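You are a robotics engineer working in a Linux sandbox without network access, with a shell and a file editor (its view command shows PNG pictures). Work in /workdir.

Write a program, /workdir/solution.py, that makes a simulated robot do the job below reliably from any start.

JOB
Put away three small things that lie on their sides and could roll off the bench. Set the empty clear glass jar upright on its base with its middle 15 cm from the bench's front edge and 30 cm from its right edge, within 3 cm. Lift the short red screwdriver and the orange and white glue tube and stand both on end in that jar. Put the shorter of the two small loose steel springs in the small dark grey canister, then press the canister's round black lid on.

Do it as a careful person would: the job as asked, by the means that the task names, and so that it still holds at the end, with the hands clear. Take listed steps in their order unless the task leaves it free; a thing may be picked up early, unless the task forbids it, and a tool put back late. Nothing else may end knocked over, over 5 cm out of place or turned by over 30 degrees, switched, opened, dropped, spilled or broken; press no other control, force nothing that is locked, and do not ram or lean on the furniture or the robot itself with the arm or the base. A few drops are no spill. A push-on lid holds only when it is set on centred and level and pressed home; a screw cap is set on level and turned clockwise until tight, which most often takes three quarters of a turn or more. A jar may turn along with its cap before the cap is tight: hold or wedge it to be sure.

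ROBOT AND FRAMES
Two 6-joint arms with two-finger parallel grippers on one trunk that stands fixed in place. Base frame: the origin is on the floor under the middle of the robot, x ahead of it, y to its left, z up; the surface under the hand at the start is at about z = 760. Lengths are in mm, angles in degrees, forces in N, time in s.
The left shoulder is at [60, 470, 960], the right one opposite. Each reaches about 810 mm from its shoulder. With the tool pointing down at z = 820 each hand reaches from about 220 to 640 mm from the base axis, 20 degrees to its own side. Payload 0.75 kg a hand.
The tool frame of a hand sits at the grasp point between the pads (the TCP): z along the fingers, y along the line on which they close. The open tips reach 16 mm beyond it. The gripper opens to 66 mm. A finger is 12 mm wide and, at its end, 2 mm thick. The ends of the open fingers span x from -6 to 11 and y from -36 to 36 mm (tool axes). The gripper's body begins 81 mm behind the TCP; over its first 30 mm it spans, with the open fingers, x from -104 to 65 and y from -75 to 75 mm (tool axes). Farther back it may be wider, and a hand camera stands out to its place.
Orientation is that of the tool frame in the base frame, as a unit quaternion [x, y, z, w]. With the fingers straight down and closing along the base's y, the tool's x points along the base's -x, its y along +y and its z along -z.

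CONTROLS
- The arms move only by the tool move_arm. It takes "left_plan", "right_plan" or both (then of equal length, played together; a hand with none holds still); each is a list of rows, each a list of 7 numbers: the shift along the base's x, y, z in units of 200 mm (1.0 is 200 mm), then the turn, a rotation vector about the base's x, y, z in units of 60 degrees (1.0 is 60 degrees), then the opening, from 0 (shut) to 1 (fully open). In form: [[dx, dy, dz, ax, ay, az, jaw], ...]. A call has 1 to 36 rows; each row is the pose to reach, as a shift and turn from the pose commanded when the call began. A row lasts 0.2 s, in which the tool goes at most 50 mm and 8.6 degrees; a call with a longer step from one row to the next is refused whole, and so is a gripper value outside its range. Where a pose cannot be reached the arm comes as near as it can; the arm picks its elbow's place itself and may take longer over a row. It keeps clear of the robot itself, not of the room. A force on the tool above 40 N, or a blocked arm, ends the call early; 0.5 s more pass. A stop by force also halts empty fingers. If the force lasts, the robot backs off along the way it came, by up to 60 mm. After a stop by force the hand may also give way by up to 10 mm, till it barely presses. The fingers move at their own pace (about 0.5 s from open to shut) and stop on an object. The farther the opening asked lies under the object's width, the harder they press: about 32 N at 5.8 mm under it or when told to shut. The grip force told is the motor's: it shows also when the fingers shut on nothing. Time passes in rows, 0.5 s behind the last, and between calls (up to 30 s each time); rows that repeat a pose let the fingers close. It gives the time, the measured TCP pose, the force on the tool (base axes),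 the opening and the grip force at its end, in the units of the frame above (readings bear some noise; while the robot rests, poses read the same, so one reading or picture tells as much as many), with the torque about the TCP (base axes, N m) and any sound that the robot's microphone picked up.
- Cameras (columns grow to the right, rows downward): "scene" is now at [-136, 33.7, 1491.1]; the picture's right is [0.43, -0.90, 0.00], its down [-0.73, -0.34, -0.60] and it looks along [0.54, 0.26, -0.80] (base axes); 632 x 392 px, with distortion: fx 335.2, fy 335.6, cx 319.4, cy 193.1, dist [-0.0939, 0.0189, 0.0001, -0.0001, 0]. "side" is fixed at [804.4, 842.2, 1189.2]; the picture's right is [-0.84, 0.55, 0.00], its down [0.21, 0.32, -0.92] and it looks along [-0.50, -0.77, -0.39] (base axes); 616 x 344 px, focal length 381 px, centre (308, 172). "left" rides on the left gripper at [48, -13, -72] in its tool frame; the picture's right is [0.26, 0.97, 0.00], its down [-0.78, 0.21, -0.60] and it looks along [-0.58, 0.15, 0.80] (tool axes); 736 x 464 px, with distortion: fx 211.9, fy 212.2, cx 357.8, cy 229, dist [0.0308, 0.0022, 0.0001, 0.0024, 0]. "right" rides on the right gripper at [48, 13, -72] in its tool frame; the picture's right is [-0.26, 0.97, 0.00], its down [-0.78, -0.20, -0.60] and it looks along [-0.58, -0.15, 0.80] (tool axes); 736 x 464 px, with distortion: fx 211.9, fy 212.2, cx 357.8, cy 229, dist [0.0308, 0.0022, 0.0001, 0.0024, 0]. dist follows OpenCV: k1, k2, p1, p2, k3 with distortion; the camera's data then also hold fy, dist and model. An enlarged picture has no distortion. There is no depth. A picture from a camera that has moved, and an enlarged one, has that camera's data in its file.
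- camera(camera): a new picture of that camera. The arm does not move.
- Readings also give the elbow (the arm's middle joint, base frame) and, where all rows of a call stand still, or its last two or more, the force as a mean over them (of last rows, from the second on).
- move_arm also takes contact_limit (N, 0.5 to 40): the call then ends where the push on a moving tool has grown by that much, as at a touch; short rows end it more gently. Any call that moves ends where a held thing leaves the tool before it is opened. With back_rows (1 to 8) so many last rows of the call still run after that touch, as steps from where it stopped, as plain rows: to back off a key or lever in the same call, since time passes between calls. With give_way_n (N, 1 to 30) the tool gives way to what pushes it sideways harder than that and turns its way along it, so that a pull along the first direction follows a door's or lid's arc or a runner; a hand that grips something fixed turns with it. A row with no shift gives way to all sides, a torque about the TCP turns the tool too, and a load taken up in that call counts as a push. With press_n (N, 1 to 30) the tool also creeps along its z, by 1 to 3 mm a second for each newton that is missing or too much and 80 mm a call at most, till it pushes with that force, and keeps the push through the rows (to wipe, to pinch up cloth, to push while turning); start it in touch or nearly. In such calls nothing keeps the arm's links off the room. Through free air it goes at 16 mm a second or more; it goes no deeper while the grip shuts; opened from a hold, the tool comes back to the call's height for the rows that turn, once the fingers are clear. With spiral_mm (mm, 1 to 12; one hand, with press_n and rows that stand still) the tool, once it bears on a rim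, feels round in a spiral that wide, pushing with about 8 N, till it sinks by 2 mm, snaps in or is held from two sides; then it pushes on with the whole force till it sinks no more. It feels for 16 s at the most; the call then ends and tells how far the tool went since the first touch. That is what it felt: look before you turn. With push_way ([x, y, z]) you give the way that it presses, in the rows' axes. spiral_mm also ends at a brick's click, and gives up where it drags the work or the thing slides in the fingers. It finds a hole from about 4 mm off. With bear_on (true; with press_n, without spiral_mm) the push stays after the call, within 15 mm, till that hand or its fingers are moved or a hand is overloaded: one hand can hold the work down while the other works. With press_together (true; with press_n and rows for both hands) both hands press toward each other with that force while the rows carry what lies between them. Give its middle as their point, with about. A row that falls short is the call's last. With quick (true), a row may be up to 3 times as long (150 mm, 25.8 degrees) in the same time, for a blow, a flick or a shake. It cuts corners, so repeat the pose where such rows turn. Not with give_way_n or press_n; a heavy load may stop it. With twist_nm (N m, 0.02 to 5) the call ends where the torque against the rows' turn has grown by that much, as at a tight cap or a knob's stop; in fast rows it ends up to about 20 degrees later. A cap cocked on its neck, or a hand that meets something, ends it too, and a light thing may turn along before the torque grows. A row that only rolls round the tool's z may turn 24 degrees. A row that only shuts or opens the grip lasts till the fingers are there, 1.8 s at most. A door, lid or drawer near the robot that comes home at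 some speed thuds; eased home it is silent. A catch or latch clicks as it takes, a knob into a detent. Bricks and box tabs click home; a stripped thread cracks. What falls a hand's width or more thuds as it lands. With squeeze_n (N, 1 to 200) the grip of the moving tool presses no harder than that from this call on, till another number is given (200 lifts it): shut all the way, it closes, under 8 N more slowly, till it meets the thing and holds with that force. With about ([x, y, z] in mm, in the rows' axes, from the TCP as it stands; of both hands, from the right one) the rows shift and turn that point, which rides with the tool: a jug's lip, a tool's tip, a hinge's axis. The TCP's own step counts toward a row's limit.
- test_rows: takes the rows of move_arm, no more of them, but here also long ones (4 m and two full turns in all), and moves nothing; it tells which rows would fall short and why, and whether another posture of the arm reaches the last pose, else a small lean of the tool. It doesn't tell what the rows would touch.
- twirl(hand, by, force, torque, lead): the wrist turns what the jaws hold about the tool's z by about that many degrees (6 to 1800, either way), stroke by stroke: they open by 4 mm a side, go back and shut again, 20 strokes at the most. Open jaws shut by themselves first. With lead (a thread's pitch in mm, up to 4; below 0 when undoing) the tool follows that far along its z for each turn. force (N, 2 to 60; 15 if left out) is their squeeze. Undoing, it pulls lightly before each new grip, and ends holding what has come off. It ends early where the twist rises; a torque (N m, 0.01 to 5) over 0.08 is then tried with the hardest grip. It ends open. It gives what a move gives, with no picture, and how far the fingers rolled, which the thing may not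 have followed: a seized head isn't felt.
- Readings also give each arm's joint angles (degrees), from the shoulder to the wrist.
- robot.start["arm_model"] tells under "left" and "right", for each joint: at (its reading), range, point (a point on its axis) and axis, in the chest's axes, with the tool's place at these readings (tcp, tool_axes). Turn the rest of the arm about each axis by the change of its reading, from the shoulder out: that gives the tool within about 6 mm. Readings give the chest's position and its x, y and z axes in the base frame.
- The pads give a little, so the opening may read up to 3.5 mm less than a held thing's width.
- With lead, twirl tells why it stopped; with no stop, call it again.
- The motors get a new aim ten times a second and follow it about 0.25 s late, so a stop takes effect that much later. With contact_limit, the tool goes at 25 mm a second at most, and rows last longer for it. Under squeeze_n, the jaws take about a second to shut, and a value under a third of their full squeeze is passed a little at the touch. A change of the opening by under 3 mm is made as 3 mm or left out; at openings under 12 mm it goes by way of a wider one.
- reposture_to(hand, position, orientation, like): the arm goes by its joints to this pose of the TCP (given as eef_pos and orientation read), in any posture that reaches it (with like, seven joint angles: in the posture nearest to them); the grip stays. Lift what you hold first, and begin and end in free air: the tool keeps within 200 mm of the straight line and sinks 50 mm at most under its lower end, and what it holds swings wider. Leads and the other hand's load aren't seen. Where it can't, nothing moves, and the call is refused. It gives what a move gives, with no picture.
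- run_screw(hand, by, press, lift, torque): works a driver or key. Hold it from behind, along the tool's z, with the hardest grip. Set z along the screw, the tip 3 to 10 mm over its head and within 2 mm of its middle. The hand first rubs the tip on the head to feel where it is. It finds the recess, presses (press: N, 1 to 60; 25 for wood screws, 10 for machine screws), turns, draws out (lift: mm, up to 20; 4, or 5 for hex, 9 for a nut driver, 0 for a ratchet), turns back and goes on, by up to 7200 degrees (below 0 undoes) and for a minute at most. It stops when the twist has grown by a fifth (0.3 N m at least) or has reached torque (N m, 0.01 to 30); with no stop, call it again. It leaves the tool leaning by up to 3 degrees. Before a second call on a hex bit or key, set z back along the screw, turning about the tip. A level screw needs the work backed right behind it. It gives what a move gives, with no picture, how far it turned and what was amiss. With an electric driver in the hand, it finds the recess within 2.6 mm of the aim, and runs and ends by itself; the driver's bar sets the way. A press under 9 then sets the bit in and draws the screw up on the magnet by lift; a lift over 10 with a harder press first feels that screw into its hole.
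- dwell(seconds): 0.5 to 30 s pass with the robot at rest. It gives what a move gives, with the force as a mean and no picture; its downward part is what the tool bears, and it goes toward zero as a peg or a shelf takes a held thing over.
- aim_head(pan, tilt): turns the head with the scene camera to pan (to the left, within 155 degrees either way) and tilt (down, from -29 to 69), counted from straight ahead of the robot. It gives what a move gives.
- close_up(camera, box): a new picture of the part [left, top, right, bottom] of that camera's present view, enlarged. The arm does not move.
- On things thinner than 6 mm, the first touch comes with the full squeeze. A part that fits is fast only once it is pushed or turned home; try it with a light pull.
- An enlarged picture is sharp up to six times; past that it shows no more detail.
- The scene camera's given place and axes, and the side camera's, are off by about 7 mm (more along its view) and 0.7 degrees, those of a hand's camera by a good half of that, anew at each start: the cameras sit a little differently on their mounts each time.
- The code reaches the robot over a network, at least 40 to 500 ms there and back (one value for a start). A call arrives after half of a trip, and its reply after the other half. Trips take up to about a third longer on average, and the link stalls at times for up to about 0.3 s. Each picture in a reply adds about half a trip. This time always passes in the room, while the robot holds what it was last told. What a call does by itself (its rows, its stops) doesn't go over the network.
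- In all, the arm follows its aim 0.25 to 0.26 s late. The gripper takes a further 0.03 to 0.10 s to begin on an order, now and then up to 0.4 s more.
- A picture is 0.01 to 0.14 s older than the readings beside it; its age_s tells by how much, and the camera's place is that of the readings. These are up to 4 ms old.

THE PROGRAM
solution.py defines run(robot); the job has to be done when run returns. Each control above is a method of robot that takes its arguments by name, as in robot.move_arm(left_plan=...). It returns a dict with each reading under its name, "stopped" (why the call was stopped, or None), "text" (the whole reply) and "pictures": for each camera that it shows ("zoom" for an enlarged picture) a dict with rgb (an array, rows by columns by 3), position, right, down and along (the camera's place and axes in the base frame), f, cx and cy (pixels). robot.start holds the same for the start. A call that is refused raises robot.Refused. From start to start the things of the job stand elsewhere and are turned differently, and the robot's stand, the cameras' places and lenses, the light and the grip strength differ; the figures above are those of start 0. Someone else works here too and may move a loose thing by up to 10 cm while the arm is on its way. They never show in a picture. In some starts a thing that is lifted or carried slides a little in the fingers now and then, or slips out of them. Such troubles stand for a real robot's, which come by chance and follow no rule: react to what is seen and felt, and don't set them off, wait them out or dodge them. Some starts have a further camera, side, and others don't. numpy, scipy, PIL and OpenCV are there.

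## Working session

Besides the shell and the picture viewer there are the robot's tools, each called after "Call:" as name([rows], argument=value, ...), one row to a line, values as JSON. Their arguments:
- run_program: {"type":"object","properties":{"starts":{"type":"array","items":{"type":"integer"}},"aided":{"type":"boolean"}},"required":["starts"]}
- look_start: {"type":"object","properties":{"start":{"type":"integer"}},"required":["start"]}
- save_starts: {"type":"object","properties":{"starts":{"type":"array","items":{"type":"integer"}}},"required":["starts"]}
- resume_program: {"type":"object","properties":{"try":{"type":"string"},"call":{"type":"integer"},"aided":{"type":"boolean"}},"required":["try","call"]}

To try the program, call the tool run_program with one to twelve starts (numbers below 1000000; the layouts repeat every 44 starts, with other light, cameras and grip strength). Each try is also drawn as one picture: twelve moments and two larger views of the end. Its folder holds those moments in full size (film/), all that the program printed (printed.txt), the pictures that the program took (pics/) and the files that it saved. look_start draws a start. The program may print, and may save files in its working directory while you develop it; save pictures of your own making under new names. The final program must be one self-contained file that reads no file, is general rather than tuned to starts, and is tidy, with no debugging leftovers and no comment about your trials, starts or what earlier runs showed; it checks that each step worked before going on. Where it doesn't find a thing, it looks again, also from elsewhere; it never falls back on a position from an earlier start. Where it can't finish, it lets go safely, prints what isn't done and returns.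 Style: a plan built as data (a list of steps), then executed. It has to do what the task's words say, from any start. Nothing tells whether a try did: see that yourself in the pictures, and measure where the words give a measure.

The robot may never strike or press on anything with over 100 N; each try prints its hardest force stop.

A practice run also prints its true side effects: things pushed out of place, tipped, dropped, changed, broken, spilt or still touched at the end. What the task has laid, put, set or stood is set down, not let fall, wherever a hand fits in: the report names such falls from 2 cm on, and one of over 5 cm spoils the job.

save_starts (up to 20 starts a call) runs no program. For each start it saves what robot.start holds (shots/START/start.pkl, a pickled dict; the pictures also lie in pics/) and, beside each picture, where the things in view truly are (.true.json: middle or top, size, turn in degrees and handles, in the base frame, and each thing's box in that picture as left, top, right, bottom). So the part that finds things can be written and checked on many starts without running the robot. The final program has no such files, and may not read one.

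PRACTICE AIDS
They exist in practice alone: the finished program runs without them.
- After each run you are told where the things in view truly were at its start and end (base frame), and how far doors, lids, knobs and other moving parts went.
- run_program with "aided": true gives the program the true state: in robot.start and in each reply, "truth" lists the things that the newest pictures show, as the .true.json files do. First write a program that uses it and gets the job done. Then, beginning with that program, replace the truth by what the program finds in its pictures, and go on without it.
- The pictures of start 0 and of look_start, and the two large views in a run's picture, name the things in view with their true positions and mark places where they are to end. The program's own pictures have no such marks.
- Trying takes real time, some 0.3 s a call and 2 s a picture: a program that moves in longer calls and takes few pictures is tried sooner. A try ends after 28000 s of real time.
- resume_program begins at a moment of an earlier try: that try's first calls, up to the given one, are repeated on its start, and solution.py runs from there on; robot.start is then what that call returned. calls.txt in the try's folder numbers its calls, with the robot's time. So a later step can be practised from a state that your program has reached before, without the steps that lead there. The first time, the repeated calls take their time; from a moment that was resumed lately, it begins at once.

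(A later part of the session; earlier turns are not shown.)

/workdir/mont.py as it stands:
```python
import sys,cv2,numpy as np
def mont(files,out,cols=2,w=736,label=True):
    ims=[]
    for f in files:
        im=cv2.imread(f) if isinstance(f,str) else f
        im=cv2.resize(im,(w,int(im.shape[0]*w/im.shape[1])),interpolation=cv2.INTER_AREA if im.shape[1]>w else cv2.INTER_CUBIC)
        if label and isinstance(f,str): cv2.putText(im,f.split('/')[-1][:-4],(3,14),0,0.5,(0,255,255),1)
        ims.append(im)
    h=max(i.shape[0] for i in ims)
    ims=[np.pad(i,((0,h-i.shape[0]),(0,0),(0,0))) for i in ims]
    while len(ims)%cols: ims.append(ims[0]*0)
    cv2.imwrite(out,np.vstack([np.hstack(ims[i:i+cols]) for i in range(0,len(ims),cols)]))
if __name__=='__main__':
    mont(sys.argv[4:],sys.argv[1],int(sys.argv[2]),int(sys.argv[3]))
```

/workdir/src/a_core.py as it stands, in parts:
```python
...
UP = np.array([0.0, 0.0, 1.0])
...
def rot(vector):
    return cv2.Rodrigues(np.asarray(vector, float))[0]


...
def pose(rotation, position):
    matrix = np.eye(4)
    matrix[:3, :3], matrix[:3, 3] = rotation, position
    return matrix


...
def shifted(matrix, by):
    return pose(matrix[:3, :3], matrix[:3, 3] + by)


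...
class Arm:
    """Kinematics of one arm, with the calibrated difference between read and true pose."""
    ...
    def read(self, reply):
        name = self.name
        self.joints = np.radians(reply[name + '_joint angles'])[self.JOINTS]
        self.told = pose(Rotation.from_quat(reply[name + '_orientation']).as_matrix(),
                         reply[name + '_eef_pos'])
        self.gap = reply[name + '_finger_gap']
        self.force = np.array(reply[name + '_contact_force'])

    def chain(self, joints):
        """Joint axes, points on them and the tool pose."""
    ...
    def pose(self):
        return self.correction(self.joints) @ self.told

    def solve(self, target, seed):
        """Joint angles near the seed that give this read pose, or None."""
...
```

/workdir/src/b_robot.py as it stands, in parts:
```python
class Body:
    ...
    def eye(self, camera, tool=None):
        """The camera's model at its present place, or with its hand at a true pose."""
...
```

View /workdir/v/m.png

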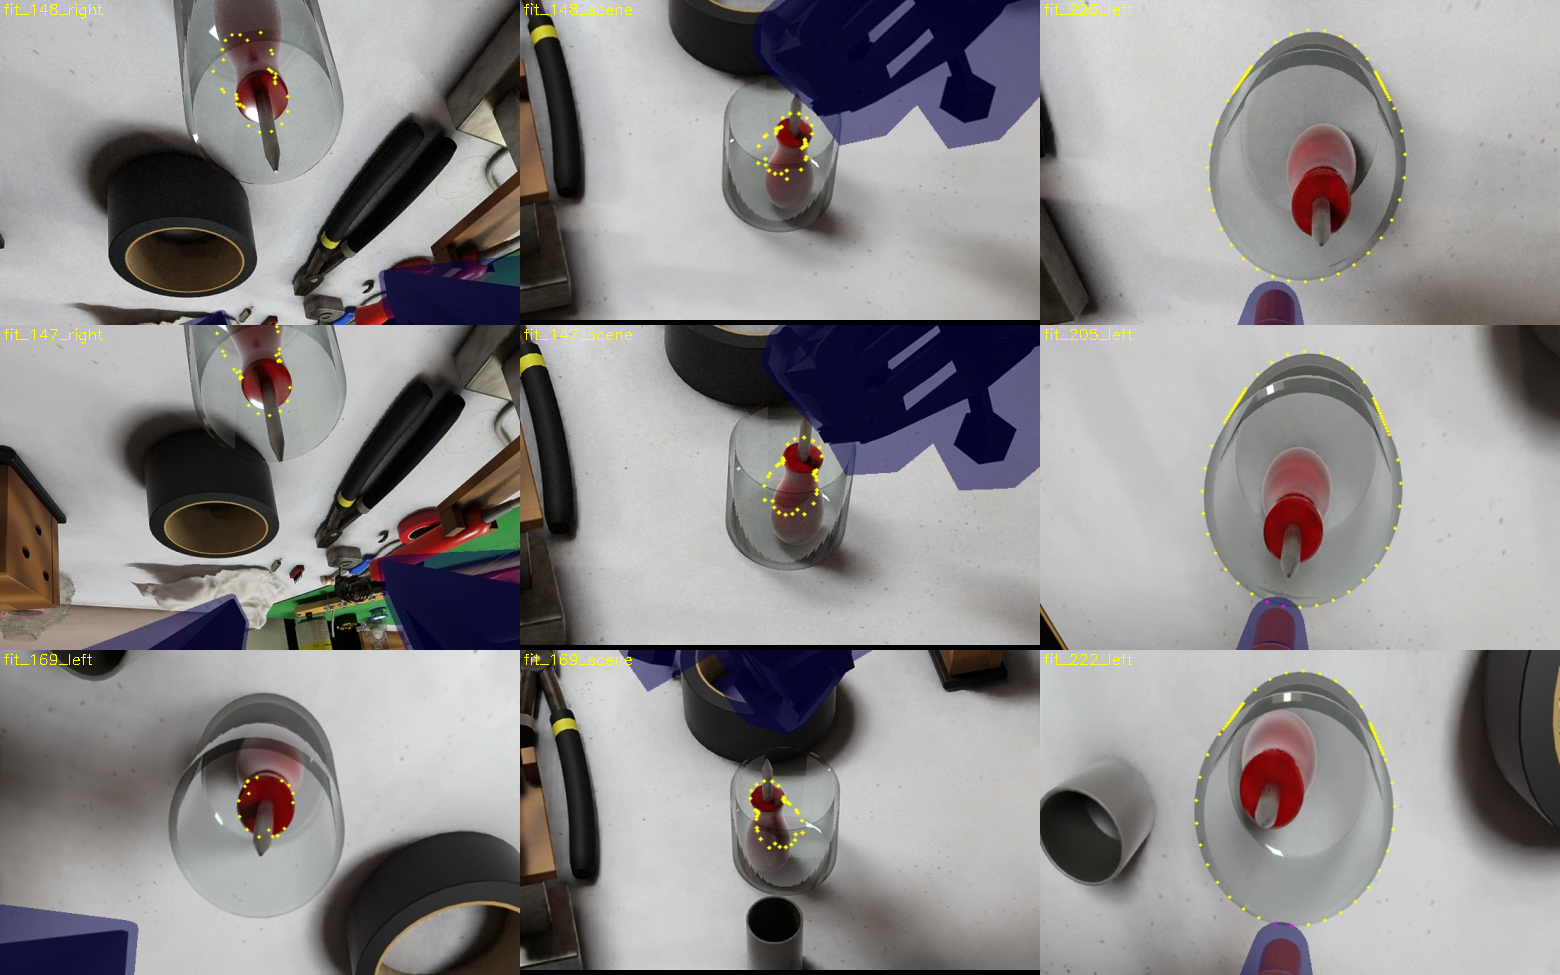

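```bash
cd /workdir && cat lg.py; python3 lg.py 018_start44 right 167 194 'glue tube' | cut -c1-230; python3 lg.py 018_start68 left 247 254 'short spring' | cut -c1-230; ls exp*; grep -n "STOPPED\|LOST" runs/016*/notes.txt | head
```

```text
import pickle,sys,numpy as np
np.set_printoptions(precision=1,suppress=True,linewidth=220)
st,log=pickle.load(open(f'/workdir/runs/{sys.argv[1]}/log.pkl','rb')); h=sys.argv[2]; names=sys.argv[5:]
for i in range(int(sys.argv[3]),min(int(sys.argv[4]),len(log))):
    n,k,r=log[i]; tr={t['name']:t for t in r.get('truth') or []}
    s=f'{i} {n[:8]} '+str({a:(len(b) if 'plan' in a else b) for a,b in k.items() if a!='box'})
    if h+'_eef_pos' in r: s+=f" t{r['t']} {r[h+'_eef_pos']} F{r[h+'_contact_force']} gap {r[h+'_finger_gap']} {r[h+'_finger_force']}"
    if r.get('stopped'): s+=' STOP '+r['stopped']
    if 'text' in r: s+=' '+' '.join(l for l in r['text'].split('\n') if 'heard' in l)
    for x in names:
        if x in tr: s+=f" |{x[:8]} {[int(c) for c in tr[x]['centre']]} {tr[x].get('tilt')}"
    print(s)
167 move_arm {'right_plan': 2} t382.1 [306.7, -373.1, 1074.2] F[2.9, 0.8, 0.5] gap 50.0 0.1 |glue tub [319, 0, 767] 90
168 move_arm {'left_plan': 16} t386.3 [306.6, -373.1, 1074.4] F[3.0, 0.8, 0.0] gap 50.0 0.1 |glue tub [319, 0, 767] 90
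169 move_arm {'right_plan': 12} t389.6 [283.6, -12.2, 860.2] F[-4.0, -15.7, 1.8] gap 50.0 0.1 |glue tub [319, 0, 767] 90
170 close_up {'camera': 'right'} |glue tub [319, 0, 767] 90
171 move_arm {'right_plan': 4} t391.6 [293.8, -2.5, 813.2] F[-8.0, -14.9, 4.2] gap 50.0 0.1 |glue tub [319, 0, 767] 90
172 move_arm {'right_plan': 2} t392.8 [293.1, -1.9, 813.7] F[1.4, 0.8, -5.2] gap 50.0 0.1 |glue tub [319, 0, 767] 90
173 move_arm {'right_plan': 2} t393.9 [293.3, -1.4, 817.3] F[2.8, 5.5, -9.0] gap 50.0 0.0 |glue tub [319, 0, 767] 90
174 move_arm {'right_plan': 2} t395.1 [293.4, -1.3, 817.3] F[-1.4, -4.5, 4.3] gap 50.0 0.0 |glue tub [319, 0, 767] 90
175 move_arm {'right_plan': 2} t396.2 [292.1, -1.3, 816.8] F[-2.0, -5.0, 4.0] gap 50.0 0.1 |glue tub [319, 0, 767] 90
176 close_up {'camera': 'right'} |glue tub [319, 0, 767] 90
177 move_arm {'right_plan': 2} t398.1 [292.1, -1.4, 816.4] F[1.9, 1.3, 5.0] gap 22.0 0.0 |glue tub [319, 0, 767] 90
178 move_arm {'right_plan': 3} t399.4 [298.3, 3.1, 796.6] F[-8.2, -15.9, 4.6] gap 22.0 0.0 |glue tub [319, 0, 767] 90
179 move_arm {'right_plan': 2} t400.6 [299.1, 5.7, 797.9] F[0.4, 3.2, -0.3] gap 22.0 0.1 |glue tub [319, 0, 767] 90
180 move_arm {'right_plan': 2} t401.7 [297.5, -2.4, 792.1] F[-0.1, 2.8, -6.3] gap 22.0 0.0 |glue tub [319, 0, 767] 90
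181 move_arm {'right_plan': 14} t405.3 [298.6, -5.8, 941.5] F[-0.5, -1.0, -9.3] gap 22.0 0.0 |glue tub [319, 0, 767] 90
182 move_arm {'right_plan': 2} t407.1 [298.8, -5.8, 943.3] F[-0.3, 0.4, -8.3] gap 50.0 0.1 |glue tub [319, 0, 767] 90
183 move_arm {'right_plan': 5} t408.9 [279.4, -10.6, 862.7] F[1.1, 3.0, 5.7] gap 50.0 0.1 |glue tub [319, 0, 767] 90
184 close_up {'camera': 'right'} |glue tub [319, 0, 767] 90
185 move_arm {'right_plan': 4} t411.0 [290.1, -0.4, 814.9] F[-6.7, -15.7, 4.7] gap 50.0 0.1 |glue tub [319, 0, 767] 90
186 close_up {'camera': 'right'} |glue tub [319, 0, 767] 90
187 move_arm {'right_plan': 2} t412.8 [291.1, 0.1, 815.6] F[-6.9, -16.1, 2.7] gap 22.0 0.0 |glue tub [319, 0, 767] 90
188 move_arm {'right_plan': 3} t414.1 [299.4, 3.6, 796.2] F[-7.9, -15.8, 4.6] gap 22.0 0.1 |glue tub [319, 0, 767] 90
189 move_arm {'right_plan': 2} t415.4 [300.2, 4.5, 796.8] F[5.1, 10.9, -4.2] gap 22.0 0.1 |glue tub [319, 0, 767] 90
190 move_arm {'right_plan': 2} t416.5 [300.1, 4.5, 797.0] F[6.8, 14.9, -5.6] gap 22.0 0.0 |glue tub [319, 0, 767] 90
191 move_arm {'right_plan': 2} t417.7 [298.6, 2.0, 794.9] F[8.7, 18.3, -6.2] gap 22.0 0.0 |glue tub [319, 0, 767] 90
192 move_arm {'right_plan': 2} t418.9 [298.0, 3.1, 797.1] F[-1.8, -3.7, -8.5] gap 22.0 0.0 |glue tub [319, 0, 767] 90
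193 move_arm {'right_plan': 5} t420.6 [297.4, 4.8, 780.2] F[0.8, 3.8, 6.1] gap 22.0 0.1 |glue tub [319, 0, 767] 90
247 move_arm {'left_plan': 2} t499.1 [634.9, 305.4, 905.0] F[-17.8, 4.7, -1.9] gap 49.9 0.1 |short sp [636, 305, 764] 90
248 move_arm {'left_plan': 24} t504.7 [624.2, 304.3, 856.7] F[-25.1, 9.4, -0.9] gap 49.9 0.0 |short sp [636, 305, 764] 90
249 close_up {'camera': 'left'} |short sp [636, 305, 764] 90
250 move_arm {'left_plan': 4} t507.3 [629.3, 306.1, 810.8] F[3.2, -1.7, 4.5] gap 49.9 0.0 |short sp [636, 305, 764] 90
251 move_arm {'left_plan': 2} t508.4 [628.7, 306.4, 809.2] F[9.2, -3.6, 0.6] gap 49.9 0.2 |short sp [636, 305, 764] 90
252 move_arm {'left_plan': 2} t509.5 [633.7, 304.9, 815.5] F[-12.3, 4.3, -2.9] gap 49.9 0.0 |short sp [636, 305, 764] 90
253 move_arm {'left_plan': 12} t512.8 [632.6, 305.4, 939.0] F[-25.0, 8.7, -5.3] gap 49.9 0.1 |short sp [636, 305, 764] 90
exp1.py
exp2.py
exp3.py
exp4.py
exp5.py
exp6.py
```

```bash
cd /workdir && cat off.py; cat > fr.py <<'EOF'
import pickle,sys,numpy as np
exec(open('src/a_core.py').read())
np.set_printoptions(precision=2,suppress=True,linewidth=220)
def data(run,name):
    st,log=pickle.load(open(f'runs/{run}/log.pkl','rb'))
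    arm=Arm(name,st); cmd=arm.told; out=[]; q=arm.solve(arm.told,arm.joints); qc=q.copy()
    for i,(n,k,r) in enumerate(log):
        if name+'_eef_pos' not in r or n!='move_arm': continue
        arm.read(r)
        if name+'_plan' not in k: continue
        rows=k[name+'_plan']; q1=arm.solve(arm.told,arm.joints)
        if q1 is None: q1=arm.joints
        path=[qc]
        for row in rows:
            c=pose(rot(np.radians(np.array(row[3:6])*60))@cmd[:3,:3],cmd[:3,3]+200*np.array(row[:3]))
            s=arm.solve(c,path[-1]); path.append(s if s is not None else path[-1])
        cmd=c
        if r['stopped'] or 'press_n' in k:
            cmd=arm.told; qc=q1; q=q1
            if not r['stopped']: break
            continue
        qc=arm.solve(c,q1)
        if qc is None: qc=q1; continue
        axes,points,tool=arm.chain(q1)
        out.append(dict(i=i,path=np.degrees(np.array(path)),q0=np.degrees(q),q=np.degrees(q1),qc=np.degrees(qc),F=arm.force,T=np.array(r[name+'_torque']),axes=axes,points=points,tool=tool,gap=arm.gap))
        q=q1
    return out
if __name__=='__main__':
  D={(run,n):data(run,n) for run in ['018_start44','018_start46','018_start48','018_start51','018_start68','018_start80'] for n in ('left','right')}
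  pickle.dump(D,open('fr.pkl','wb'))
EOF
export OMP_NUM_THREADS=1; time python3 fr.py
cat > fr2.py <<'EOF'
import pickle,numpy as np
np.set_printoptions(precision=2,suppress=True,linewidth=220)
D=pickle.load(open('fr.pkl','rb'))
import cv2
for j in range(6):
  print('joint',j)
  for key,d in D.items():
    A=[];y=[];K=[]
    for e in d:
        hand=e['tool'][:3,3]-150*e['tool'][:3,2]
        load=e['axes'][j]@np.cross(hand-e['points'][j],[0,0,-1])/500
        lag=e['qc'][j]-e['q'][j]
        tau=e['axes'][j]@(np.cross(e['tool'][:3,3]-e['points'][j],e['F'])/1000+e['T'])
        K.append((lag,tau,load))
        p=e['path'][:,j]; st=np.diff(p); st=st[np.abs(st)>1e-3]
        if len(st)==0: continue
        s=np.sign(st[-1]); run=0
        for v in st[::-1]:
            if np.sign(v)!=s: break
            run+=abs(v)
        if run>2.5 and e['tool'][2,3]>800: A.append([s,s*abs(load),load,1]); y.append(lag)
    A=np.array(A);y=np.array(y); w=np.ones(len(y))
    for _ in range(10):
        c=np.linalg.solve((A.T*w)@A+1e-2*np.eye(4),(A.T*w)@y); r=y-A@c; w=1/(1+(r/0.05)**2)
    K=np.array(K); B=np.c_[K[:,1:],np.ones(len(K))]; k=np.linalg.lstsq(B,K[:,0],rcond=None)[0]
    print(' ',key[0][9:],key[1][0],len(y),c,'res %.3f %.3f'%(np.median(np.abs(r)),np.percentile(np.abs(r),90)),'| lag~tau',k,'%.3f'%np.std(K[:,0]-B@k))
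EOF
python3 fr2.py
```

```text
import pickle,glob,json,sys,time,cv2,numpy as np
from mont import mont
np.set_printoptions(precision=1,suppress=True,linewidth=200)
for f in sorted(glob.glob('/workdir/src/*.py')): exec(compile(open(f).read(),f,'exec'))
def loadlog(run):
    st,log=pickle.load(open(glob.glob(f'/workdir/runs/{run}/log.pkl')[0] if not run.endswith('/') else run+'log.pkl','rb'))
    for n,k,rep in log:
        for p in rep.get('pictures',{}).values(): p['rgb']=cv2.imdecode(p['rgb'],1)
    return st,log
class Fake:
    def __init__(s,st): s.start=st
def oldviews(run,start):
    st=pickle.load(open(f'shots/{start}/start.pkl','rb')); body=Body(Fake(st)); views=[]
    for f in sorted(glob.glob(f'runs/{run}/pics/*.json')):
        n=f.split('/')[-1][:-5]; c=n[4:]
        if n.startswith('000') or c=='scene': continue
        p=json.load(open(f)); p['rgb']=cv2.imread(f[:-4]+'png')[...,::-1]
        if c=='zoom': views.append(body.finish(p,'scene')); continue
        a=body.arms[c]; a.read(st); M=inverse(a.told)@View(st['pictures'][c],c).told
        T=View(p,c).told@inverse(M); a.joints=a.posture(T,-20); a.told=T; a.gap=66
        views.append(body.finish(p,c))
    return body,views
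def replay(run,x=None):
    """body + list of (call index, view) for every picture of a logged run"""
    st,log=loadlog(run); body=Body(Fake(st)); views=[]
    if x is not None: setnum(body,x)
    for i,(n,k,rep) in enumerate(log):
        if 'left_eef_pos' in rep:
            for a in body.arms.values(): a.read(rep)
        for c,p in rep.get('pictures',{}).items():
            if k['camera']=='side': continue
            v=body.finish(p,k['camera']); v.zoom=c=='zoom'; v.index=i; v.truth={t['name']:t for t in rep.get('truth') or []}
            if v.joints is not None: v.tool_told=body.arms[v.camera].told; v.gap=body.arms[v.camera].gap
            views.append(v)
    return body,views
def old006(run):
    L=pickle.load(open(f'runs/{run}/log.pkl','rb')); st=L[-1][2]; body=Body(Fake(st)); views=[]
    for tag,rd,rep in L[:-1]:
        for a in body.arms.values(): a.read(rd)
        h='left' if tag=='L' else 'right'; views.append(body.finish(rep['pictures'][h],h))
    return body,views
WORK=[('left',pose(facing(0),[582,403,775])),('left',pose(facing(-50,-30),[360,100,830])),('left',pose(facing(-50),[290,20,820])),('right',pose(facing(50),[320,-110,775])),('right',pose(facing(60),[290,20,820])),('right',pose(facing(60,30),[360,100,820]))]
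def setnum(body,x):
    for name,at in {'left':0,'right':14,'scene':20}.items():
        body.mounts[name]=x[at+8:at+14].copy()
        if name in body.arms: body.arms[name].offsets=x[at:at+8].copy()
def workposes(body,x):
    out=[]
    for h,T in WORK:
        setnum(body,x*0); q=body.arms[h].posture(T); setnum(body,x); out.append(body.arms[h].correction(q)@T)
    return out
def compare(body,x,ref):
    A,B=workposes(body,x),workposes(body,ref); d=[difference(a,b) for a,b in zip(A,B)]
    return 'pos '+str(np.array([np.linalg.norm(s) for s,_ in d]))+' z '+str(np.array([s[2] for s,_ in d]))+' rot '+str(np.array([np.degrees(np.linalg.norm(t)) for _,t in d]).round(2).tolist())+' mount '+str((x-ref)[11:14])+str((x-ref)[25:28])
def load(run):
    """calibrated views of a run built with the new wrapper"""
    c=pickle.load(open(f'/workdir/runs/{run}/cal.pkl','rb')); body,views=replay(run,np.array(c[1]))
    for v in views: body.locate(v)
    body.notes=c[2]
    return body,views
def draw(v,lines,scale=1,col=(0,255,255)):
    im=cv2.resize(v.rgb[...,::-1],None,fx=scale,fy=scale,interpolation=cv2.INTER_CUBIC) if isinstance(v,View) else v
    for P in lines:
        P=np.array(P,float); P=np.concatenate([np.linspace(a,b,12) for a,b in zip(P[:-1],P[1:])])
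        cv2.polylines(im,[np.int32(np.clip((v.project(P)+.5)*scale-.5,-9000,9000)*8)],False,col,1,cv2.LINE_AA,3)
    cv2.putText(im,f'{getattr(v,"index","")} {v.camera}',(3,14),0,0.5,(0,255,255),1)
    return im
def circle(c,r,z=None):
    a=np.linspace(0,2*np.pi,25); return np.c_[c[0]+r*np.cos(a),c[1]+r*np.sin(a),a*0+(c[2] if z is None else z)]
def whiten(views):
    g=plane_grid((240,640),(-140,420),TABLE,6)
    for v in views:
        p=v.sample(v.rgb,g)[v.sees(g)].astype(float)
        p=p[p.min(1)>0.6*p.max(1)] if len(p) else p
        v.gain=200/np.median(p[p.sum(1)>=np.percentile(p.sum(1),50)],0) if len(p)>20 else np.ones(3)
def dots(v,thing,m,a,im=None,scale=1):
    im=draw(v,[],scale) if im is None else im
    P,_,sh=thing.outline(m[None],a[None],v.place)
    for p in (v.project(P[0][sh[0]])+.5)*scale-.5: cv2.circle(im,tuple(np.int32(np.clip(p,-9000,9000)*8).tolist()),12,(0,255,255),-1,cv2.LINE_AA,3)
    return im
joint 0
  44 l 20 [-0.03  0.    0.    0.29] res 0.257 0.534 | lag~tau [0.13 0.   0.29] 0.330
  44 r 16 [0.11 0.   0.   0.41] res 0.149 0.610 | lag~tau [-0.08  0.    0.37] 0.347
  46 l 20 [-0.03  0.    0.    0.28] res 0.323 0.612 | lag~tau [0.06 0.   0.26] 0.345
  46 r 16 [0.17 0.   0.   0.45] res 0.109 0.596 | lag~tau [-0.08  0.    0.43] 0.341
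  48 l 20 [0.13 0.   0.   0.38] res 0.260 0.767 | lag~tau [0.14 0.   0.29] 0.399
  48 r 16 [0.18 0.   0.   0.38] res 0.097 0.482 | lag~tau [-0.05  0.    0.4 ] 0.301
  51 l 20 [-0.1   0.    0.    0.18] res 0.256 0.608 | lag~tau [0.1  0.   0.21] 0.298
  51 r 16 [0.18 0.   0.   0.52] res 0.083 0.626 | lag~tau [-0.1   0.    0.49] 0.323
  68 l 20 [-0.01  0.    0.    0.15] res 0.298 0.551 | lag~tau [0.05 0.   0.2 ] 0.366
  68 r 16 [0.07 0.   0.   0.31] res 0.155 0.709 | lag~tau [-0.09  0.    0.47] 0.382
  80 l 20 [-0.03  0.    0.    0.  ] res 0.273 0.606 | lag~tau [0.02 0.   0.1 ] 0.364
  80 r 16 [0.23 0.   0.   0.44] res 0.226 0.605 | lag~tau [-0.12  0.    0.45] 0.329
joint 1
  44 l 17 [ 0.62  0.68 -0.23 -0.47] res 0.270 0.635 | lag~tau [ 0.06  0.92 -1.05] 1.112
  44 r 16 [ 0.22  0.93 -0.11 -0.39] res 0.213 1.222 | lag~tau [-0.03  0.56 -1.17] 1.302
  46 l 17 [ 0.81  0.38 -0.61 -0.21] res 0.205 0.599 | lag~tau [-0.09  0.12 -0.52] 1.176
  46 r 15 [ 0.07  0.8  -1.2   0.33] res 0.274 1.078 | lag~tau [ 0.1  -0.68 -0.16] 1.145
  48 l 18 [ 0.33  0.69 -0.41 -0.38] res 0.308 0.823 | lag~tau [-0.04  0.78 -1.17] 1.100
  48 r 16 [ 0.18  1.19 -1.09  0.43] res 0.312 1.103 | lag~tau [-0.05 -0.49 -0.31] 1.254
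  51 l 18 [ 0.6   0.56 -0.43 -0.33] res 0.276 0.621 | lag~tau [ 0.25  0.28 -0.78] 0.946
  51 r 15 [-0.3   1.05 -1.25  0.08] res 0.546 1.259 | lag~tau [ 0.09 -0.53 -0.3 ] 1.244
  68 l 18 [ 0.32  0.67 -0.28 -0.39] res 0.217 0.766 | lag~tau [ 0.01  1.34 -1.56] 1.082
  68 r 17 [ 0.12  0.58 -1.02 -0.06] res 0.643 1.152 | lag~tau [ 0.01 -1.12  0.22] 1.185
  80 l 18 [ 0.48  0.45 -0.47 -0.25] res 0.266 0.547 | lag~tau [ 0.05  0.59 -0.91] 0.962
  80 r 16 [ 0.34  0.46 -0.95 -0.35] res 0.572 1.280 | lag~tau [-0.03 -0.25 -0.68] 1.287
joint 2
  44 l 19 [ 0.47  0.37 -0.05 -0.1 ] res 0.369 0.847 | lag~tau [-0.12  7.43 -4.4 ] 0.540
  44 r 15 [0.05 0.04 0.4  0.7 ] res 0.885 2.275 | lag~tau [ -0.01  19.85 -11.04] 1.521
  46 l 19 [0.41 0.38 0.09 0.02] res 0.367 0.924 | lag~tau [-0.09  8.29 -4.83] 0.668
  46 r 16 [0.33 0.32 0.29 0.75] res 0.470 1.999 | lag~tau [-0.06 14.47 -7.84] 1.173
  48 l 18 [0.4  0.24 0.18 0.3 ] res 0.385 1.352 | lag~tau [-0.1  13.67 -7.64] 0.573
  48 r 16 [0.43 0.12 0.31 0.43] res 0.483 1.758 | lag~tau [-0.04  8.55 -4.47] 1.157
  51 l 19 [ 0.48  0.33 -0.07 -0.18] res 0.237 1.128 | lag~tau [-0.11 10.29 -6.38] 0.489
  51 r 16 [0.21 0.19 0.68 1.3 ] res 0.618 2.251 | lag~tau [-0.05 17.89 -9.48] 1.389
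  68 l 19 [ 0.29  0.17 -0.03 -0.07] res 0.363 1.304 | lag~tau [ -0.08  18.25 -10.86] 0.638
  68 r 16 [0.21 0.13 0.56 0.8 ] res 0.584 2.069 | lag~tau [ -0.06  21.58 -12.1 ] 1.141
  80 l 19 [0.36 0.1  0.04 0.11] res 0.185 0.842 | lag~tau [-0.09  9.71 -5.71] 0.422
  80 r 15 [0.25 0.1  0.6  0.98] res 0.536 1.902 | lag~tau [-0.   15.84 -8.25] 1.301
joint 3
  44 l 15 [-0.22  0.04 -0.03 -0.08] res 0.355 1.319 | lag~tau [ 0.59 13.8  -0.42] 0.573
  44 r 12 [ 0.23 -0.11  0.11 -0.93] res 0.203 1.157 | lag~tau [-0.56 -1.19 -0.87] 0.749
  46 l 14 [-0.32  0.03 -0.02 -0.27] res 0.405 1.631 | lag~tau [ 0.42 15.41 -0.39] 0.580
  46 r 12 [ 0.14  0.05 -0.05 -0.96] res 0.255 1.137 | lag~tau [-0.3   3.85 -0.9 ] 0.735
  48 l 14 [-0.32 -0.01  0.02 -0.2 ] res 0.513 1.972 | lag~tau [ 1.03 15.58 -0.45] 0.749
  48 r 12 [ 0.14 -0.    0.   -0.86] res 0.351 0.860 | lag~tau [-0.08  0.47 -0.92] 0.726
  51 l 14 [-0.06  0.    0.01 -0.18] res 0.459 1.255 | lag~tau [ 0.46 11.47 -0.3 ] 0.529
  51 r 12 [ 0.19 -0.01  0.01 -1.13] res 0.313 1.109 | lag~tau [-0.34  0.93 -1.1 ] 0.797
  68 l 14 [-0.24  0.02 -0.01 -0.19] res 0.528 1.679 | lag~tau [ 0.96 17.59 -0.43] 0.630
  68 r 12 [ 0.24  0.02 -0.01 -0.98] res 0.180 1.094 | lag~tau [-0.3  -0.61 -0.87] 0.717
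  80 l 14 [-0.16  0.    0.    0.  ] res 0.485 1.378 | lag~tau [ 0.64 12.16 -0.19] 0.696
  80 r 12 [ 0.19  0.17 -0.17 -0.9 ] res 0.234 1.224 | lag~tau [-0.44 -0.66 -1.  ] 0.824
joint 4
  44 l 17 [ 0.33 -0.01 -0.02 -0.23] res 0.225 1.074 | lag~tau [  0.08 -17.28  -0.38] 0.654
  44 r 15 [ 0.06 -0.08  0.12 -0.99] res 0.649 2.604 | lag~tau [-0.13 23.37 -1.58] 1.320
  46 l 17 [ 0.38 -0.02  0.   -0.31] res 0.219 1.025 | lag~tau [  0.04 -19.46  -0.39] 0.725
  46 r 15 [ 0.07  0.09 -0.04 -1.17] res 0.808 2.388 | lag~tau [-0.05 14.66 -1.55] 1.218
  48 l 17 [ 0.14  0.02 -0.03 -0.58] res 0.355 1.177 | lag~tau [  0.04 -21.65  -0.65] 0.753
  48 r 15 [-0.02  0.04  0.   -0.81] res 0.419 2.361 | lag~tau [-0.09 13.21 -1.37] 1.121
  51 l 16 [ 0.24 -0.03  0.02 -0.27] res 0.256 0.748 | lag~tau [  0.06 -14.96  -0.18] 0.539
  51 r 15 [ 0.07  0.1  -0.06 -1.48] res 0.678 2.565 | lag~tau [-0.06 14.37 -1.82] 1.357
  68 l 16 [ 0.33  0.02 -0.04 -0.32] res 0.594 1.130 | lag~tau [ 0.05 -8.24 -0.44] 0.792
  68 r 16 [ 0.24 -0.06 -0.01 -1.25] res 0.854 2.108 | lag~tau [-0.04  7.39 -1.34] 1.219
  80 l 16 [ 0.31  0.03 -0.03 -0.41] res 0.241 0.850 | lag~tau [  0.02 -15.2   -0.37] 0.573
  80 r 16 [ 0.15  0.06 -0.03 -1.61] res 0.868 2.122 | lag~tau [-0.11  9.02 -1.7 ] 1.244
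joint 5
  44 l 19 [ 0.09  0.   -0.    0.26] res 0.374 0.727 | lag~tau [    -1.87 -71238.87      0.69] 0.419
  44 r 16 [0.34 0.   0.   0.23] res 0.532 1.202 | lag~tau [   -6.08 10200.02     0.22] 0.743
  46 l 19 [ 0.14 -0.   -0.    0.24] res 0.199 0.845 | lag~tau [    -0.87 -30555.43      0.44] 0.360
  46 r 17 [ 0.14 -0.    0.    0.42] res 0.607 1.116 | lag~tau [  -9.43 7925.4     0.53] 0.695
  48 l 19 [ 0.08 -0.    0.    0.17] res 0.370 1.013 | lag~tau [   -0.92 11648.38     0.49] 0.411
  48 r 17 [ 0.11 -0.   -0.    0.56] res 0.344 0.951 | lag~tau [   -7.37 16159.32     0.79] 0.626
  51 l 20 [ 0.12  0.   -0.    0.21] res 0.273 0.898 | lag~tau [    1.49 11615.61     0.21] 0.479
  51 r 17 [ 0.11  0.   -0.    0.36] res 0.536 1.454 | lag~tau [    -2.39 -48158.48      0.79] 0.736
  68 l 19 [0.   0.   0.   0.24] res 0.154 0.884 | lag~tau [    0.88 10162.95     0.22] 0.437
  68 r 17 [0.13 0.   0.   0.36] res 0.678 1.157 | lag~tau [   -3.81 43729.16     0.74] 0.687
  80 l 20 [ 0.11  0.   -0.    0.01] res 0.217 0.739 | lag~tau [     2.12 -39964.98     -0.  ] 0.529
  80 r 17 [0.03 0.   0.   0.49] res 0.561 1.290 | lag~tau [   -4.62 12435.61     0.84] 0.774
real	0m3.810s
user	0m3.225s
sys	0m0.452s
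```

```bash
cd /workdir && export OMP_NUM_THREADS=1; sed -i 's/            if not r\[.stopped.\]: break/            pass/' fr.py && python3 - <<'EOF'
import re
s=open('/workdir/fr.py').read()
s=s.replace("""            cmd=arm.told; qc=q1; q=q1
""","""            cmd=arm.told if r['stopped'] else shifted(c,UP*(arm.told[2,3]-before[2,3])); qc=q1; q=q1; out.append(None)
""").replace("        arm.read(r)\n","        before=arm.told; arm.read(r)\n")
open('/workdir/fr.py','w').write(s)
EOF
python3 fr.py; cat > fr2.py <<'EOF'
import pickle,numpy as np
np.set_printoptions(precision=2,suppress=True,linewidth=220)
D=pickle.load(open('fr.pkl','rb'))
def rob(A,y,s):
    A=np.array(A);y=np.array(y); w=np.ones(len(y))
    for _ in range(15):
        c=np.linalg.solve((A.T*w)@A+1e-4*np.eye(A.shape[1]),(A.T*w)@y); r=y-A@c; w=1/(1+(r/s)**2)
    return c,np.median(np.abs(r)),np.percentile(np.abs(r),85)
for d in D.values():
    for e in d:
        if e is None: continue
        hand=e['tool'][:3,3]-150*e['tool'][:3,2]
        e['load']=np.einsum('ij,ij->i',e['axes'],np.cross(hand-e['points'],[0,0,-1]))/500
        e['tau']=np.einsum('ij,ij->i',e['axes'],np.cross(e['tool'][:3,3]-e['points'],e['F'])/1000+e['T'])
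        e['lag']=e['qc']-e['q']
for j in range(6):
  print('joint',j)
  for key,d in D.items():
    A=[];y=[];B=[];z=[]
    for a,e in zip(d,d[1:]):
        if a is None or e is None: continue
        if np.abs(e['q']-a['q']).max()<8: B.append([e['tau'][j]-a['tau'][j]]); z.append(e['lag'][j]-a['lag'][j])
        p=e['path'][:,j]; st=np.diff(p); st=st[np.abs(st)>1e-3]
        if len(st)==0: continue
        s=np.sign(st[-1]); run=0
        for v in st[::-1]:
            if np.sign(v)!=s: break
            run+=abs(v)
        if run>3 and e['tool'][2,3]>800: A.append([s,s*abs(e['load'][j]),e['load'][j],1]); y.append(e['tau'][j])
    c,m,p=rob(A,y,0.1); k,m2,p2=rob(B,z,0.05)
    if key[0][-2:] in('44','51','68','80'): print(' ',key[0][9:],key[1][0],len(y),'tau',c,'res %.2f %.2f'%(m,p),'| dlag/dtau',len(z),'%.3f %.3f %.3f'%(k[0],m2,p2))
EOF
python3 fr2.py
```

```text
joint 0
  44 l 35 tau [-0.25  0.    0.   -0.03] res 0.28 1.46 | dlag/dtau 63 0.003 0.050 0.218
  44 r 23 tau [-0.05  0.    0.    0.17] res 0.71 1.96 | dlag/dtau 32 0.032 0.098 0.173
  51 l 51 tau [-0.35  0.    0.   -0.01] res 0.30 1.68 | dlag/dtau 101 0.011 0.063 0.127
  51 r 25 tau [-0.15  0.    0.   -0.03] res 0.28 1.73 | dlag/dtau 29 0.020 0.069 0.132
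  68 l 44 tau [-0.16  0.    0.    0.1 ] res 0.25 1.36 | dlag/dtau 81 -0.041 0.085 0.216
  68 r 31 tau [0.04 0.   0.   0.28] res 0.53 1.76 | dlag/dtau 57 -0.001 0.094 0.242
  80 l 62 tau [-0.36  0.    0.   -0.07] res 0.29 1.34 | dlag/dtau 66 -0.041 0.069 0.166
  80 r 28 tau [-0.21  0.    0.   -0.07] res 0.29 1.81 | dlag/dtau 55 0.015 0.043 0.138
joint 1
  44 l 46 tau [  9.88 -13.53   1.05  -0.35] res 1.15 4.15 | dlag/dtau 63 -0.061 0.178 1.290
  44 r 31 tau [-4.3   5.24  2.77 -3.13] res 1.63 3.94 | dlag/dtau 32 -0.102 0.248 0.768
  51 l 77 tau [ 1.55 -3.34  7.95 -5.42] res 1.68 3.38 | dlag/dtau 101 -0.054 0.160 1.739
  51 r 33 tau [ 5.94 -6.99 -1.42  2.84] res 1.16 3.29 | dlag/dtau 29 -0.069 0.168 1.173
  68 l 63 tau [-2.62  1.29  7.67 -5.94] res 1.51 2.67 | dlag/dtau 81 -0.071 0.169 1.793
  68 r 46 tau [-0.79  0.24  4.96 -3.58] res 1.26 3.03 | dlag/dtau 57 -0.078 0.328 1.565
  80 l 69 tau [ 2.7  -3.67  5.9  -3.56] res 0.84 3.12 | dlag/dtau 66 -0.020 0.084 2.037
  80 r 41 tau [-1.52 -0.    0.09  0.43] res 2.11 3.08 | dlag/dtau 55 -0.034 0.087 0.713
joint 2
  44 l 42 tau [ 11.12 -27.42   9.31  -5.54] res 0.80 1.76 | dlag/dtau 63 -0.079 0.208 0.411
  44 r 23 tau [ 14.67 -31.58 -21.7   12.27] res 0.60 2.47 | dlag/dtau 32 -0.085 0.140 0.397
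  51 l 66 tau [  4.44 -16.41   3.83  -2.14] res 0.91 1.65 | dlag/dtau 101 -0.105 0.161 0.411
  51 r 26 tau [  2.68 -12.81 -14.85   9.68] res 0.61 2.12 | dlag/dtau 29 -0.083 0.111 0.337
  68 l 62 tau [  7.61 -19.89   3.16  -2.09] res 1.01 2.16 | dlag/dtau 81 -0.049 0.189 0.528
  68 r 38 tau [  2.22 -11.33  -2.13   2.07] res 0.52 2.07 | dlag/dtau 57 -0.091 0.186 0.497
  80 l 67 tau [  7.26 -19.48  -1.83   1.2 ] res 0.62 1.38 | dlag/dtau 66 -0.092 0.133 0.331
  80 r 36 tau [  8.13 -21.06 -12.83   7.77] res 0.93 1.58 | dlag/dtau 55 -0.088 0.144 0.303
joint 3
  44 l 27 tau [  0.02  -2.96 -14.83   0.03] res 0.08 0.54 | dlag/dtau 63 0.031 0.122 0.407
  44 r 19 tau [  0.01   0.1  -12.72   0.03] res 0.09 0.62 | dlag/dtau 32 -0.052 0.156 0.470
  51 l 42 tau [  0.09 -10.11  11.21  -0.12] res 0.15 0.41 | dlag/dtau 101 -0.071 0.128 0.414
  51 r 20 tau [ -0.05  -1.07 -12.38   0.11] res 0.07 0.21 | dlag/dtau 29 -0.541 0.130 0.343
  68 l 38 tau [-0.06  8.56 -3.69  0.03] res 0.11 0.59 | dlag/dtau 81 -0.133 0.197 0.434
  68 r 32 tau [-0.05 12.3   0.41  0.07] res 0.14 0.54 | dlag/dtau 57 -0.273 0.236 0.918
  80 l 47 tau [  0.12 -11.96   5.87  -0.04] res 0.13 0.83 | dlag/dtau 66 -0.023 0.126 0.303
  80 r 29 tau [-0.03 13.84  1.69 -0.  ] res 0.08 0.75 | dlag/dtau 55 0.042 0.221 0.462
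joint 4
  44 l 46 tau [  1.44  -4.57 -15.62   0.71] res 1.82 3.71 | dlag/dtau 63 -0.020 0.142 0.442
  44 r 30 tau [ 0.26  7.93  9.39 -0.28] res 2.84 4.96 | dlag/dtau 32 -0.081 0.132 0.387
  51 l 78 tau [  1.45 -28.91 -20.79   0.55] res 1.57 3.52 | dlag/dtau 101 0.007 0.178 0.444
  51 r 30 tau [-1.48 10.28 19.9  -0.61] res 2.28 4.89 | dlag/dtau 29 -0.010 0.149 0.294
  68 l 60 tau [  0.85  -2.98 -14.41   0.72] res 1.89 3.25 | dlag/dtau 81 -0.026 0.191 0.465
  68 r 39 tau [ 0.61  8.88  7.88 -0.44] res 2.59 4.36 | dlag/dtau 57 -0.042 0.166 0.505
  80 l 68 tau [  1.01 -11.26 -18.81   0.68] res 1.60 2.85 | dlag/dtau 66 -0.030 0.160 0.402
  80 r 39 tau [ 0.01  4.95  8.91 -0.19] res 2.49 4.41 | dlag/dtau 55 -0.065 0.181 0.432
joint 5
  44 l 36 tau [-0.02  0.05 -0.03  0.  ] res 0.03 0.06 | dlag/dtau 63 -0.006 0.219 0.528
  44 r 25 tau [-0.02  0.18 -0.06 -0.01] res 0.02 0.04 | dlag/dtau 32 -0.359 0.261 0.490
  51 l 58 tau [-0.01  0.17 -0.12 -0.01] res 0.04 0.07 | dlag/dtau 101 0.019 0.206 0.557
  51 r 26 tau [-0.01  0.01 -0.01 -0.02] res 0.03 0.06 | dlag/dtau 29 2.743 0.157 0.428
  68 l 48 tau [-0.02  0.1   0.02  0.  ] res 0.04 0.06 | dlag/dtau 81 -1.278 0.159 0.487
  68 r 38 tau [ 0.   -0.    0.02 -0.01] res 0.03 0.08 | dlag/dtau 57 -2.159 0.312 0.726
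  80 l 61 tau [-0.02  0.06  0.05  0.01] res 0.03 0.08 | dlag/dtau 66 -0.188 0.166 0.389
  80 r 37 tau [ 0.01  0.15 -0.04  0.01] res 0.04 0.08 | dlag/dtau 55 0.838 0.226 0.605
```

```bash
cd /workdir && export OMP_NUM_THREADS=1; sed -i "s|np.cross(e\['tool'\]\[:3,3\]-e\['points'\],e\['F'\])/1000+e\['T'\])|np.cross(e['points'][4]-e['points'],e['F'])/1000)|; s/for j in range(6):/for j in range(3):/" fr2.py && sed -i "s/if key\[0\]\[-2:\] in('44','51','68','80'): //" fr2.py && python3 fr2.py; python3 - <<'EOF'
import pickle,numpy as np
np.set_printoptions(precision=2,suppress=True,linewidth=220)
D=pickle.load(open('fr.pkl','rb'))
d=D['018_start44','right']
for e in d:
    if e and 167<=e['i']<=193:
        tau=np.einsum('ij,ij->i',e['axes'],np.cross(e['points'][4]-e['points'],e['F'])/1000)[:3]
        print(e['i'],'dcmd',e['path'][-1]-e['path'][0],'dq',e['q']-e['q0'],'lag',e['qc']-e['q'],tau)
EOF
```

```text
joint 0
  44 l 35 tau [-0.27  0.    0.    0.01] res 0.15 0.29 | dlag/dtau 63 -0.042 0.066 0.215
  44 r 23 tau [-0.37  0.    0.   -0.09] res 0.24 0.55 | dlag/dtau 32 -0.161 0.079 0.183
  46 l 37 tau [-0.27  0.    0.   -0.02] res 0.14 0.36 | dlag/dtau 61 -0.061 0.068 0.155
  46 r 29 tau [-0.36  0.    0.    0.06] res 0.11 0.30 | dlag/dtau 58 -0.001 0.061 0.162
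  48 l 48 tau [-0.36  0.    0.   -0.07] res 0.17 0.46 | dlag/dtau 62 -0.052 0.059 0.142
  48 r 27 tau [-0.43  0.    0.   -0.13] res 0.18 0.55 | dlag/dtau 59 -0.027 0.056 0.144
  51 l 51 tau [-0.39  0.    0.   -0.03] res 0.15 0.29 | dlag/dtau 101 -0.037 0.056 0.120
  51 r 25 tau [-0.24  0.    0.   -0.02] res 0.13 0.43 | dlag/dtau 29 -0.038 0.060 0.134
  68 l 44 tau [-0.26  0.    0.   -0.  ] res 0.16 0.35 | dlag/dtau 81 -0.105 0.080 0.183
  68 r 31 tau [-0.21  0.    0.    0.03] res 0.22 0.54 | dlag/dtau 57 -0.074 0.083 0.221
  80 l 62 tau [-0.36  0.    0.   -0.04] res 0.12 0.30 | dlag/dtau 66 -0.072 0.065 0.152
  80 r 28 tau [-0.26  0.    0.    0.07] res 0.13 0.42 | dlag/dtau 55 0.013 0.045 0.145
joint 1
  44 l 46 tau [ 0.59 -4.27  0.31  0.58] res 0.28 0.83 | dlag/dtau 63 -0.242 0.168 0.491
  44 r 31 tau [-0.83 -2.35  0.46  0.4 ] res 0.13 0.53 | dlag/dtau 32 -0.359 0.167 0.415
  46 l 47 tau [-0.39 -2.81  0.41  0.49] res 0.31 0.62 | dlag/dtau 61 -0.301 0.172 0.456
  46 r 48 tau [-0.93 -2.03  0.36  0.22] res 0.28 0.69 | dlag/dtau 58 -0.362 0.146 0.611
  48 l 56 tau [-0.49 -2.57  0.23  0.67] res 0.35 0.70 | dlag/dtau 62 -0.353 0.159 0.464
  48 r 50 tau [-1.92 -1.28  1.17 -0.22] res 0.28 0.69 | dlag/dtau 59 -0.346 0.154 0.426
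  51 l 77 tau [-0.55 -2.75  1.11 -0.12] res 0.30 0.69 | dlag/dtau 101 -0.369 0.195 0.385
  51 r 33 tau [ 0.08 -3.2  -0.3   1.2 ] res 0.18 0.65 | dlag/dtau 29 -0.354 0.135 0.345
  68 l 63 tau [-1.03 -2.17  1.53 -0.32] res 0.30 0.72 | dlag/dtau 81 -0.338 0.192 0.481
  68 r 46 tau [-0.58 -2.37  1.14 -0.43] res 0.29 0.59 | dlag/dtau 57 -0.373 0.213 0.543
  80 l 69 tau [ 0.09 -3.17  1.24 -0.24] res 0.32 0.58 | dlag/dtau 66 -0.338 0.163 0.444
  80 r 41 tau [-1.47 -1.89  1.21 -0.07] res 0.26 0.82 | dlag/dtau 55 -0.341 0.138 0.292
joint 2
  44 l 42 tau [-1.5  -1.53  0.81 -0.24] res 0.33 0.66 | dlag/dtau 63 -0.118 0.208 0.444
  44 r 23 tau [-4.57  4.71  4.36 -2.51] res 0.35 0.81 | dlag/dtau 32 -0.146 0.158 0.318
  46 l 46 tau [-1.17 -1.5  -0.83  0.72] res 0.31 0.55 | dlag/dtau 61 -0.103 0.247 0.492
  46 r 40 tau [-3.39  2.69  3.81 -2.02] res 0.26 0.64 | dlag/dtau 58 -0.197 0.196 0.488
  48 l 53 tau [-3.68  2.76 -3.32  2.03] res 0.41 0.92 | dlag/dtau 62 -0.179 0.172 0.435
  48 r 42 tau [-3.66  3.23  0.05  0.06] res 0.36 0.99 | dlag/dtau 59 -0.191 0.136 0.419
  51 l 66 tau [-3.8   2.5  -2.36  1.51] res 0.26 0.60 | dlag/dtau 101 -0.172 0.175 0.409
  51 r 26 tau [-4.63  4.98 -0.37  0.42] res 0.21 0.94 | dlag/dtau 29 -0.142 0.158 0.381
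  68 l 62 tau [-0.35 -2.62  0.9  -0.42] res 0.20 0.57 | dlag/dtau 81 -0.128 0.180 0.476
  68 r 38 tau [-2.36  0.9   0.81 -0.34] res 0.32 0.67 | dlag/dtau 57 -0.151 0.206 0.483
  80 l 67 tau [-1.39 -0.97  1.14 -0.48] res 0.17 0.50 | dlag/dtau 66 -0.112 0.178 0.431
  80 r 36 tau [-2.58  1.56  2.4  -1.1 ] res 0.30 0.55 | dlag/dtau 55 -0.150 0.154 0.295
167 dcmd [0. 0. 0. 0. 0. 0.] dq [-0.14 -0.62 -0.43  0.02  0.1  -0.05] lag [ 0.29  0.31 -0.19 -1.16 -0.33  0.21] [-0.08  0.81 -0.11]
169 dcmd [ 45.32  49.86 -19.95 -11.45 -39.58  40.05] dq [ 45.7   49.13 -18.04 -12.18 -40.77  40.14] lag [-0.1   1.03 -2.1  -0.44  0.86  0.11] [-1.05 -2.28  1.85]
171 dcmd [-0.74  6.35 -1.63 -0.54 -4.85 -0.53] dq [-0.83  6.62 -1.46 -0.56 -5.56 -0.25] lag [-0.01  0.77 -2.27 -0.42  1.57 -0.17] [ 0.69 -2.71  1.78]
172 dcmd [ 0.32 -1.44 -0.13  0.2   0.69 -0.13] dq [ 0.11  0.01 -0.15 -0.    0.21 -0.4 ] lag [ 0.2  -0.69 -2.25 -0.22  2.05  0.1 ] [-0.46  2.5   1.08]
173 dcmd [ 0.07 -1.01 -0.08  0.1   0.22 -0.03] dq [ 0.01 -0.36 -0.11  0.03  0.31  0.04] lag [ 0.25 -1.34 -2.22 -0.15  1.95  0.03] [-0.2   4.52  1.24]
174 dcmd [0.06 2.39 0.03 0.09 0.   0.01] dq [-0.04 -0.03  0.06  0.12 -0.14 -0.22] lag [ 0.35  1.07 -2.24 -0.18  2.1   0.26] [-0.23 -2.24 -0.3 ]
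175 dcmd [0.07 0.09 0.03 0.03 0.02 0.07] dq [0.08 0.02 0.02 0.23 0.09 0.03] lag [ 0.35  1.14 -2.22 -0.38  2.02  0.29] [-0.06 -2.13 -0.11]
177 dcmd [0. 0. 0. 0. 0. 0.] dq [-0.    0.03  0.04 -0.02 -0.07  0.02] lag [ 0.35  1.11 -2.26 -0.36  2.09  0.27] [-0.58 -2.26 -1.57]
178 dcmd [-0.77  3.26 -1.98 -0.17 -1.67 -0.3 ] dq [-0.46  3.45 -2.14 -0.06 -0.78 -0.22] lag [ 0.05  0.92 -2.1  -0.47  1.2   0.19] [ 0.56 -2.69  1.93]
179 dcmd [-0.05 -0.62 -0.07  0.01 -0.01 -0.11] dq [ 0.01  0.03 -0.23 -0.01 -0.39 -0.22] lag [-0.01  0.28 -1.94 -0.45  1.58  0.31] [ 0.44  0.23 -0.45]
180 dcmd [-0.06 -1.08  1.15 -0.01  0.33 -0.  ] dq [-0.17 -0.02  1.11 -0.03  0.29 -0.17] lag [ 0.09 -0.78 -1.9  -0.43  1.62  0.48] [0.58 3.06 1.09]
181 dcmd [  0.05 -12.96  -9.72   2.91  21.73  -5.12] dq [ -0.03 -12.76  -9.02   2.75  21.58  -4.73] lag [ 0.18 -0.99 -2.6  -0.28  1.77  0.09] [0.03 4.21 2.79]
182 dcmd [0. 0. 0. 0. 0. 0.] dq [-0.02 -0.17 -0.05 -0.    0.05 -0.04] lag [ 0.2  -0.82 -2.55 -0.27  1.72  0.13] [0.21 3.97 2.4 ]
183 dcmd [  1.74   5.53  12.26  -2.04 -15.53   5.32] dq [  1.8    2.98  11.68  -2.15 -14.97   5.24] lag [ 0.14  1.74 -1.97 -0.15  1.16  0.22] [ 0.05 -2.31 -1.96]
185 dcmd [-1.11  6.44 -2.43 -0.62 -5.04  0.28] dq [-0.85  6.86 -1.77 -0.52 -5.28  0.28] lag [-0.12  1.31 -2.64 -0.25  1.4   0.22] [ 0.04 -3.    1.65]
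187 dcmd [0. 0. 0. 0. 0. 0.] dq [-0.14 -0.02 -0.1   0.22 -0.1  -0.18] lag [ 0.02  1.34 -2.54 -0.47  1.5   0.4 ] [ 0.04 -2.08  2.21]
188 dcmd [-0.71  3.08 -1.87 -0.07 -1.34 -0.75] dq [-0.7   3.3  -1.9  -0.21 -1.13 -0.32] lag [ 0.01  1.12 -2.51 -0.33  1.29 -0.04] [ 0.43 -2.68  1.89]
189 dcmd [ 0.05 -2.44  1.05 -0.03 -0.1   0.  ] dq [-0.05 -0.04  0.   -0.03 -0.32 -0.37] lag [ 0.11 -1.28 -1.46 -0.34  1.52  0.34] [-0.14  2.34 -1.02]
190 dcmd [ 0.14 -0.13  0.2  -0.03  0.12  0.43] dq [ 0.01 -0.03  0.01  0.    0.02  0.01] lag [ 0.24 -1.39 -1.28 -0.36  1.61  0.76] [-0.11  3.14 -1.42]
191 dcmd [ 0.1  -0.12  0.19 -0.03  0.05  0.13] dq [ 0.03 -0.09  0.59 -0.02 -0.17  0.1 ] lag [ 0.31 -1.42 -1.68 -0.37  1.84  0.78] [-0.3   3.48 -1.99]
192 dcmd [ 0.02 -0.01 -1.16  0.02  0.4   0.02] dq [ 0.14 -0.03 -0.48  0.06  0.72  0.47] lag [ 0.19 -1.39 -2.36 -0.41  1.51  0.33] [0.08 3.95 2.8 ]
193 dcmd [-0.19  4.45  1.11 -0.5  -2.81  0.62] dq [ 0.15  1.98  0.15 -0.74 -2.36  0.93] lag [-0.15  1.08 -1.39 -0.17  1.06  0.02] [ 0.37 -2.88 -2.15]
```

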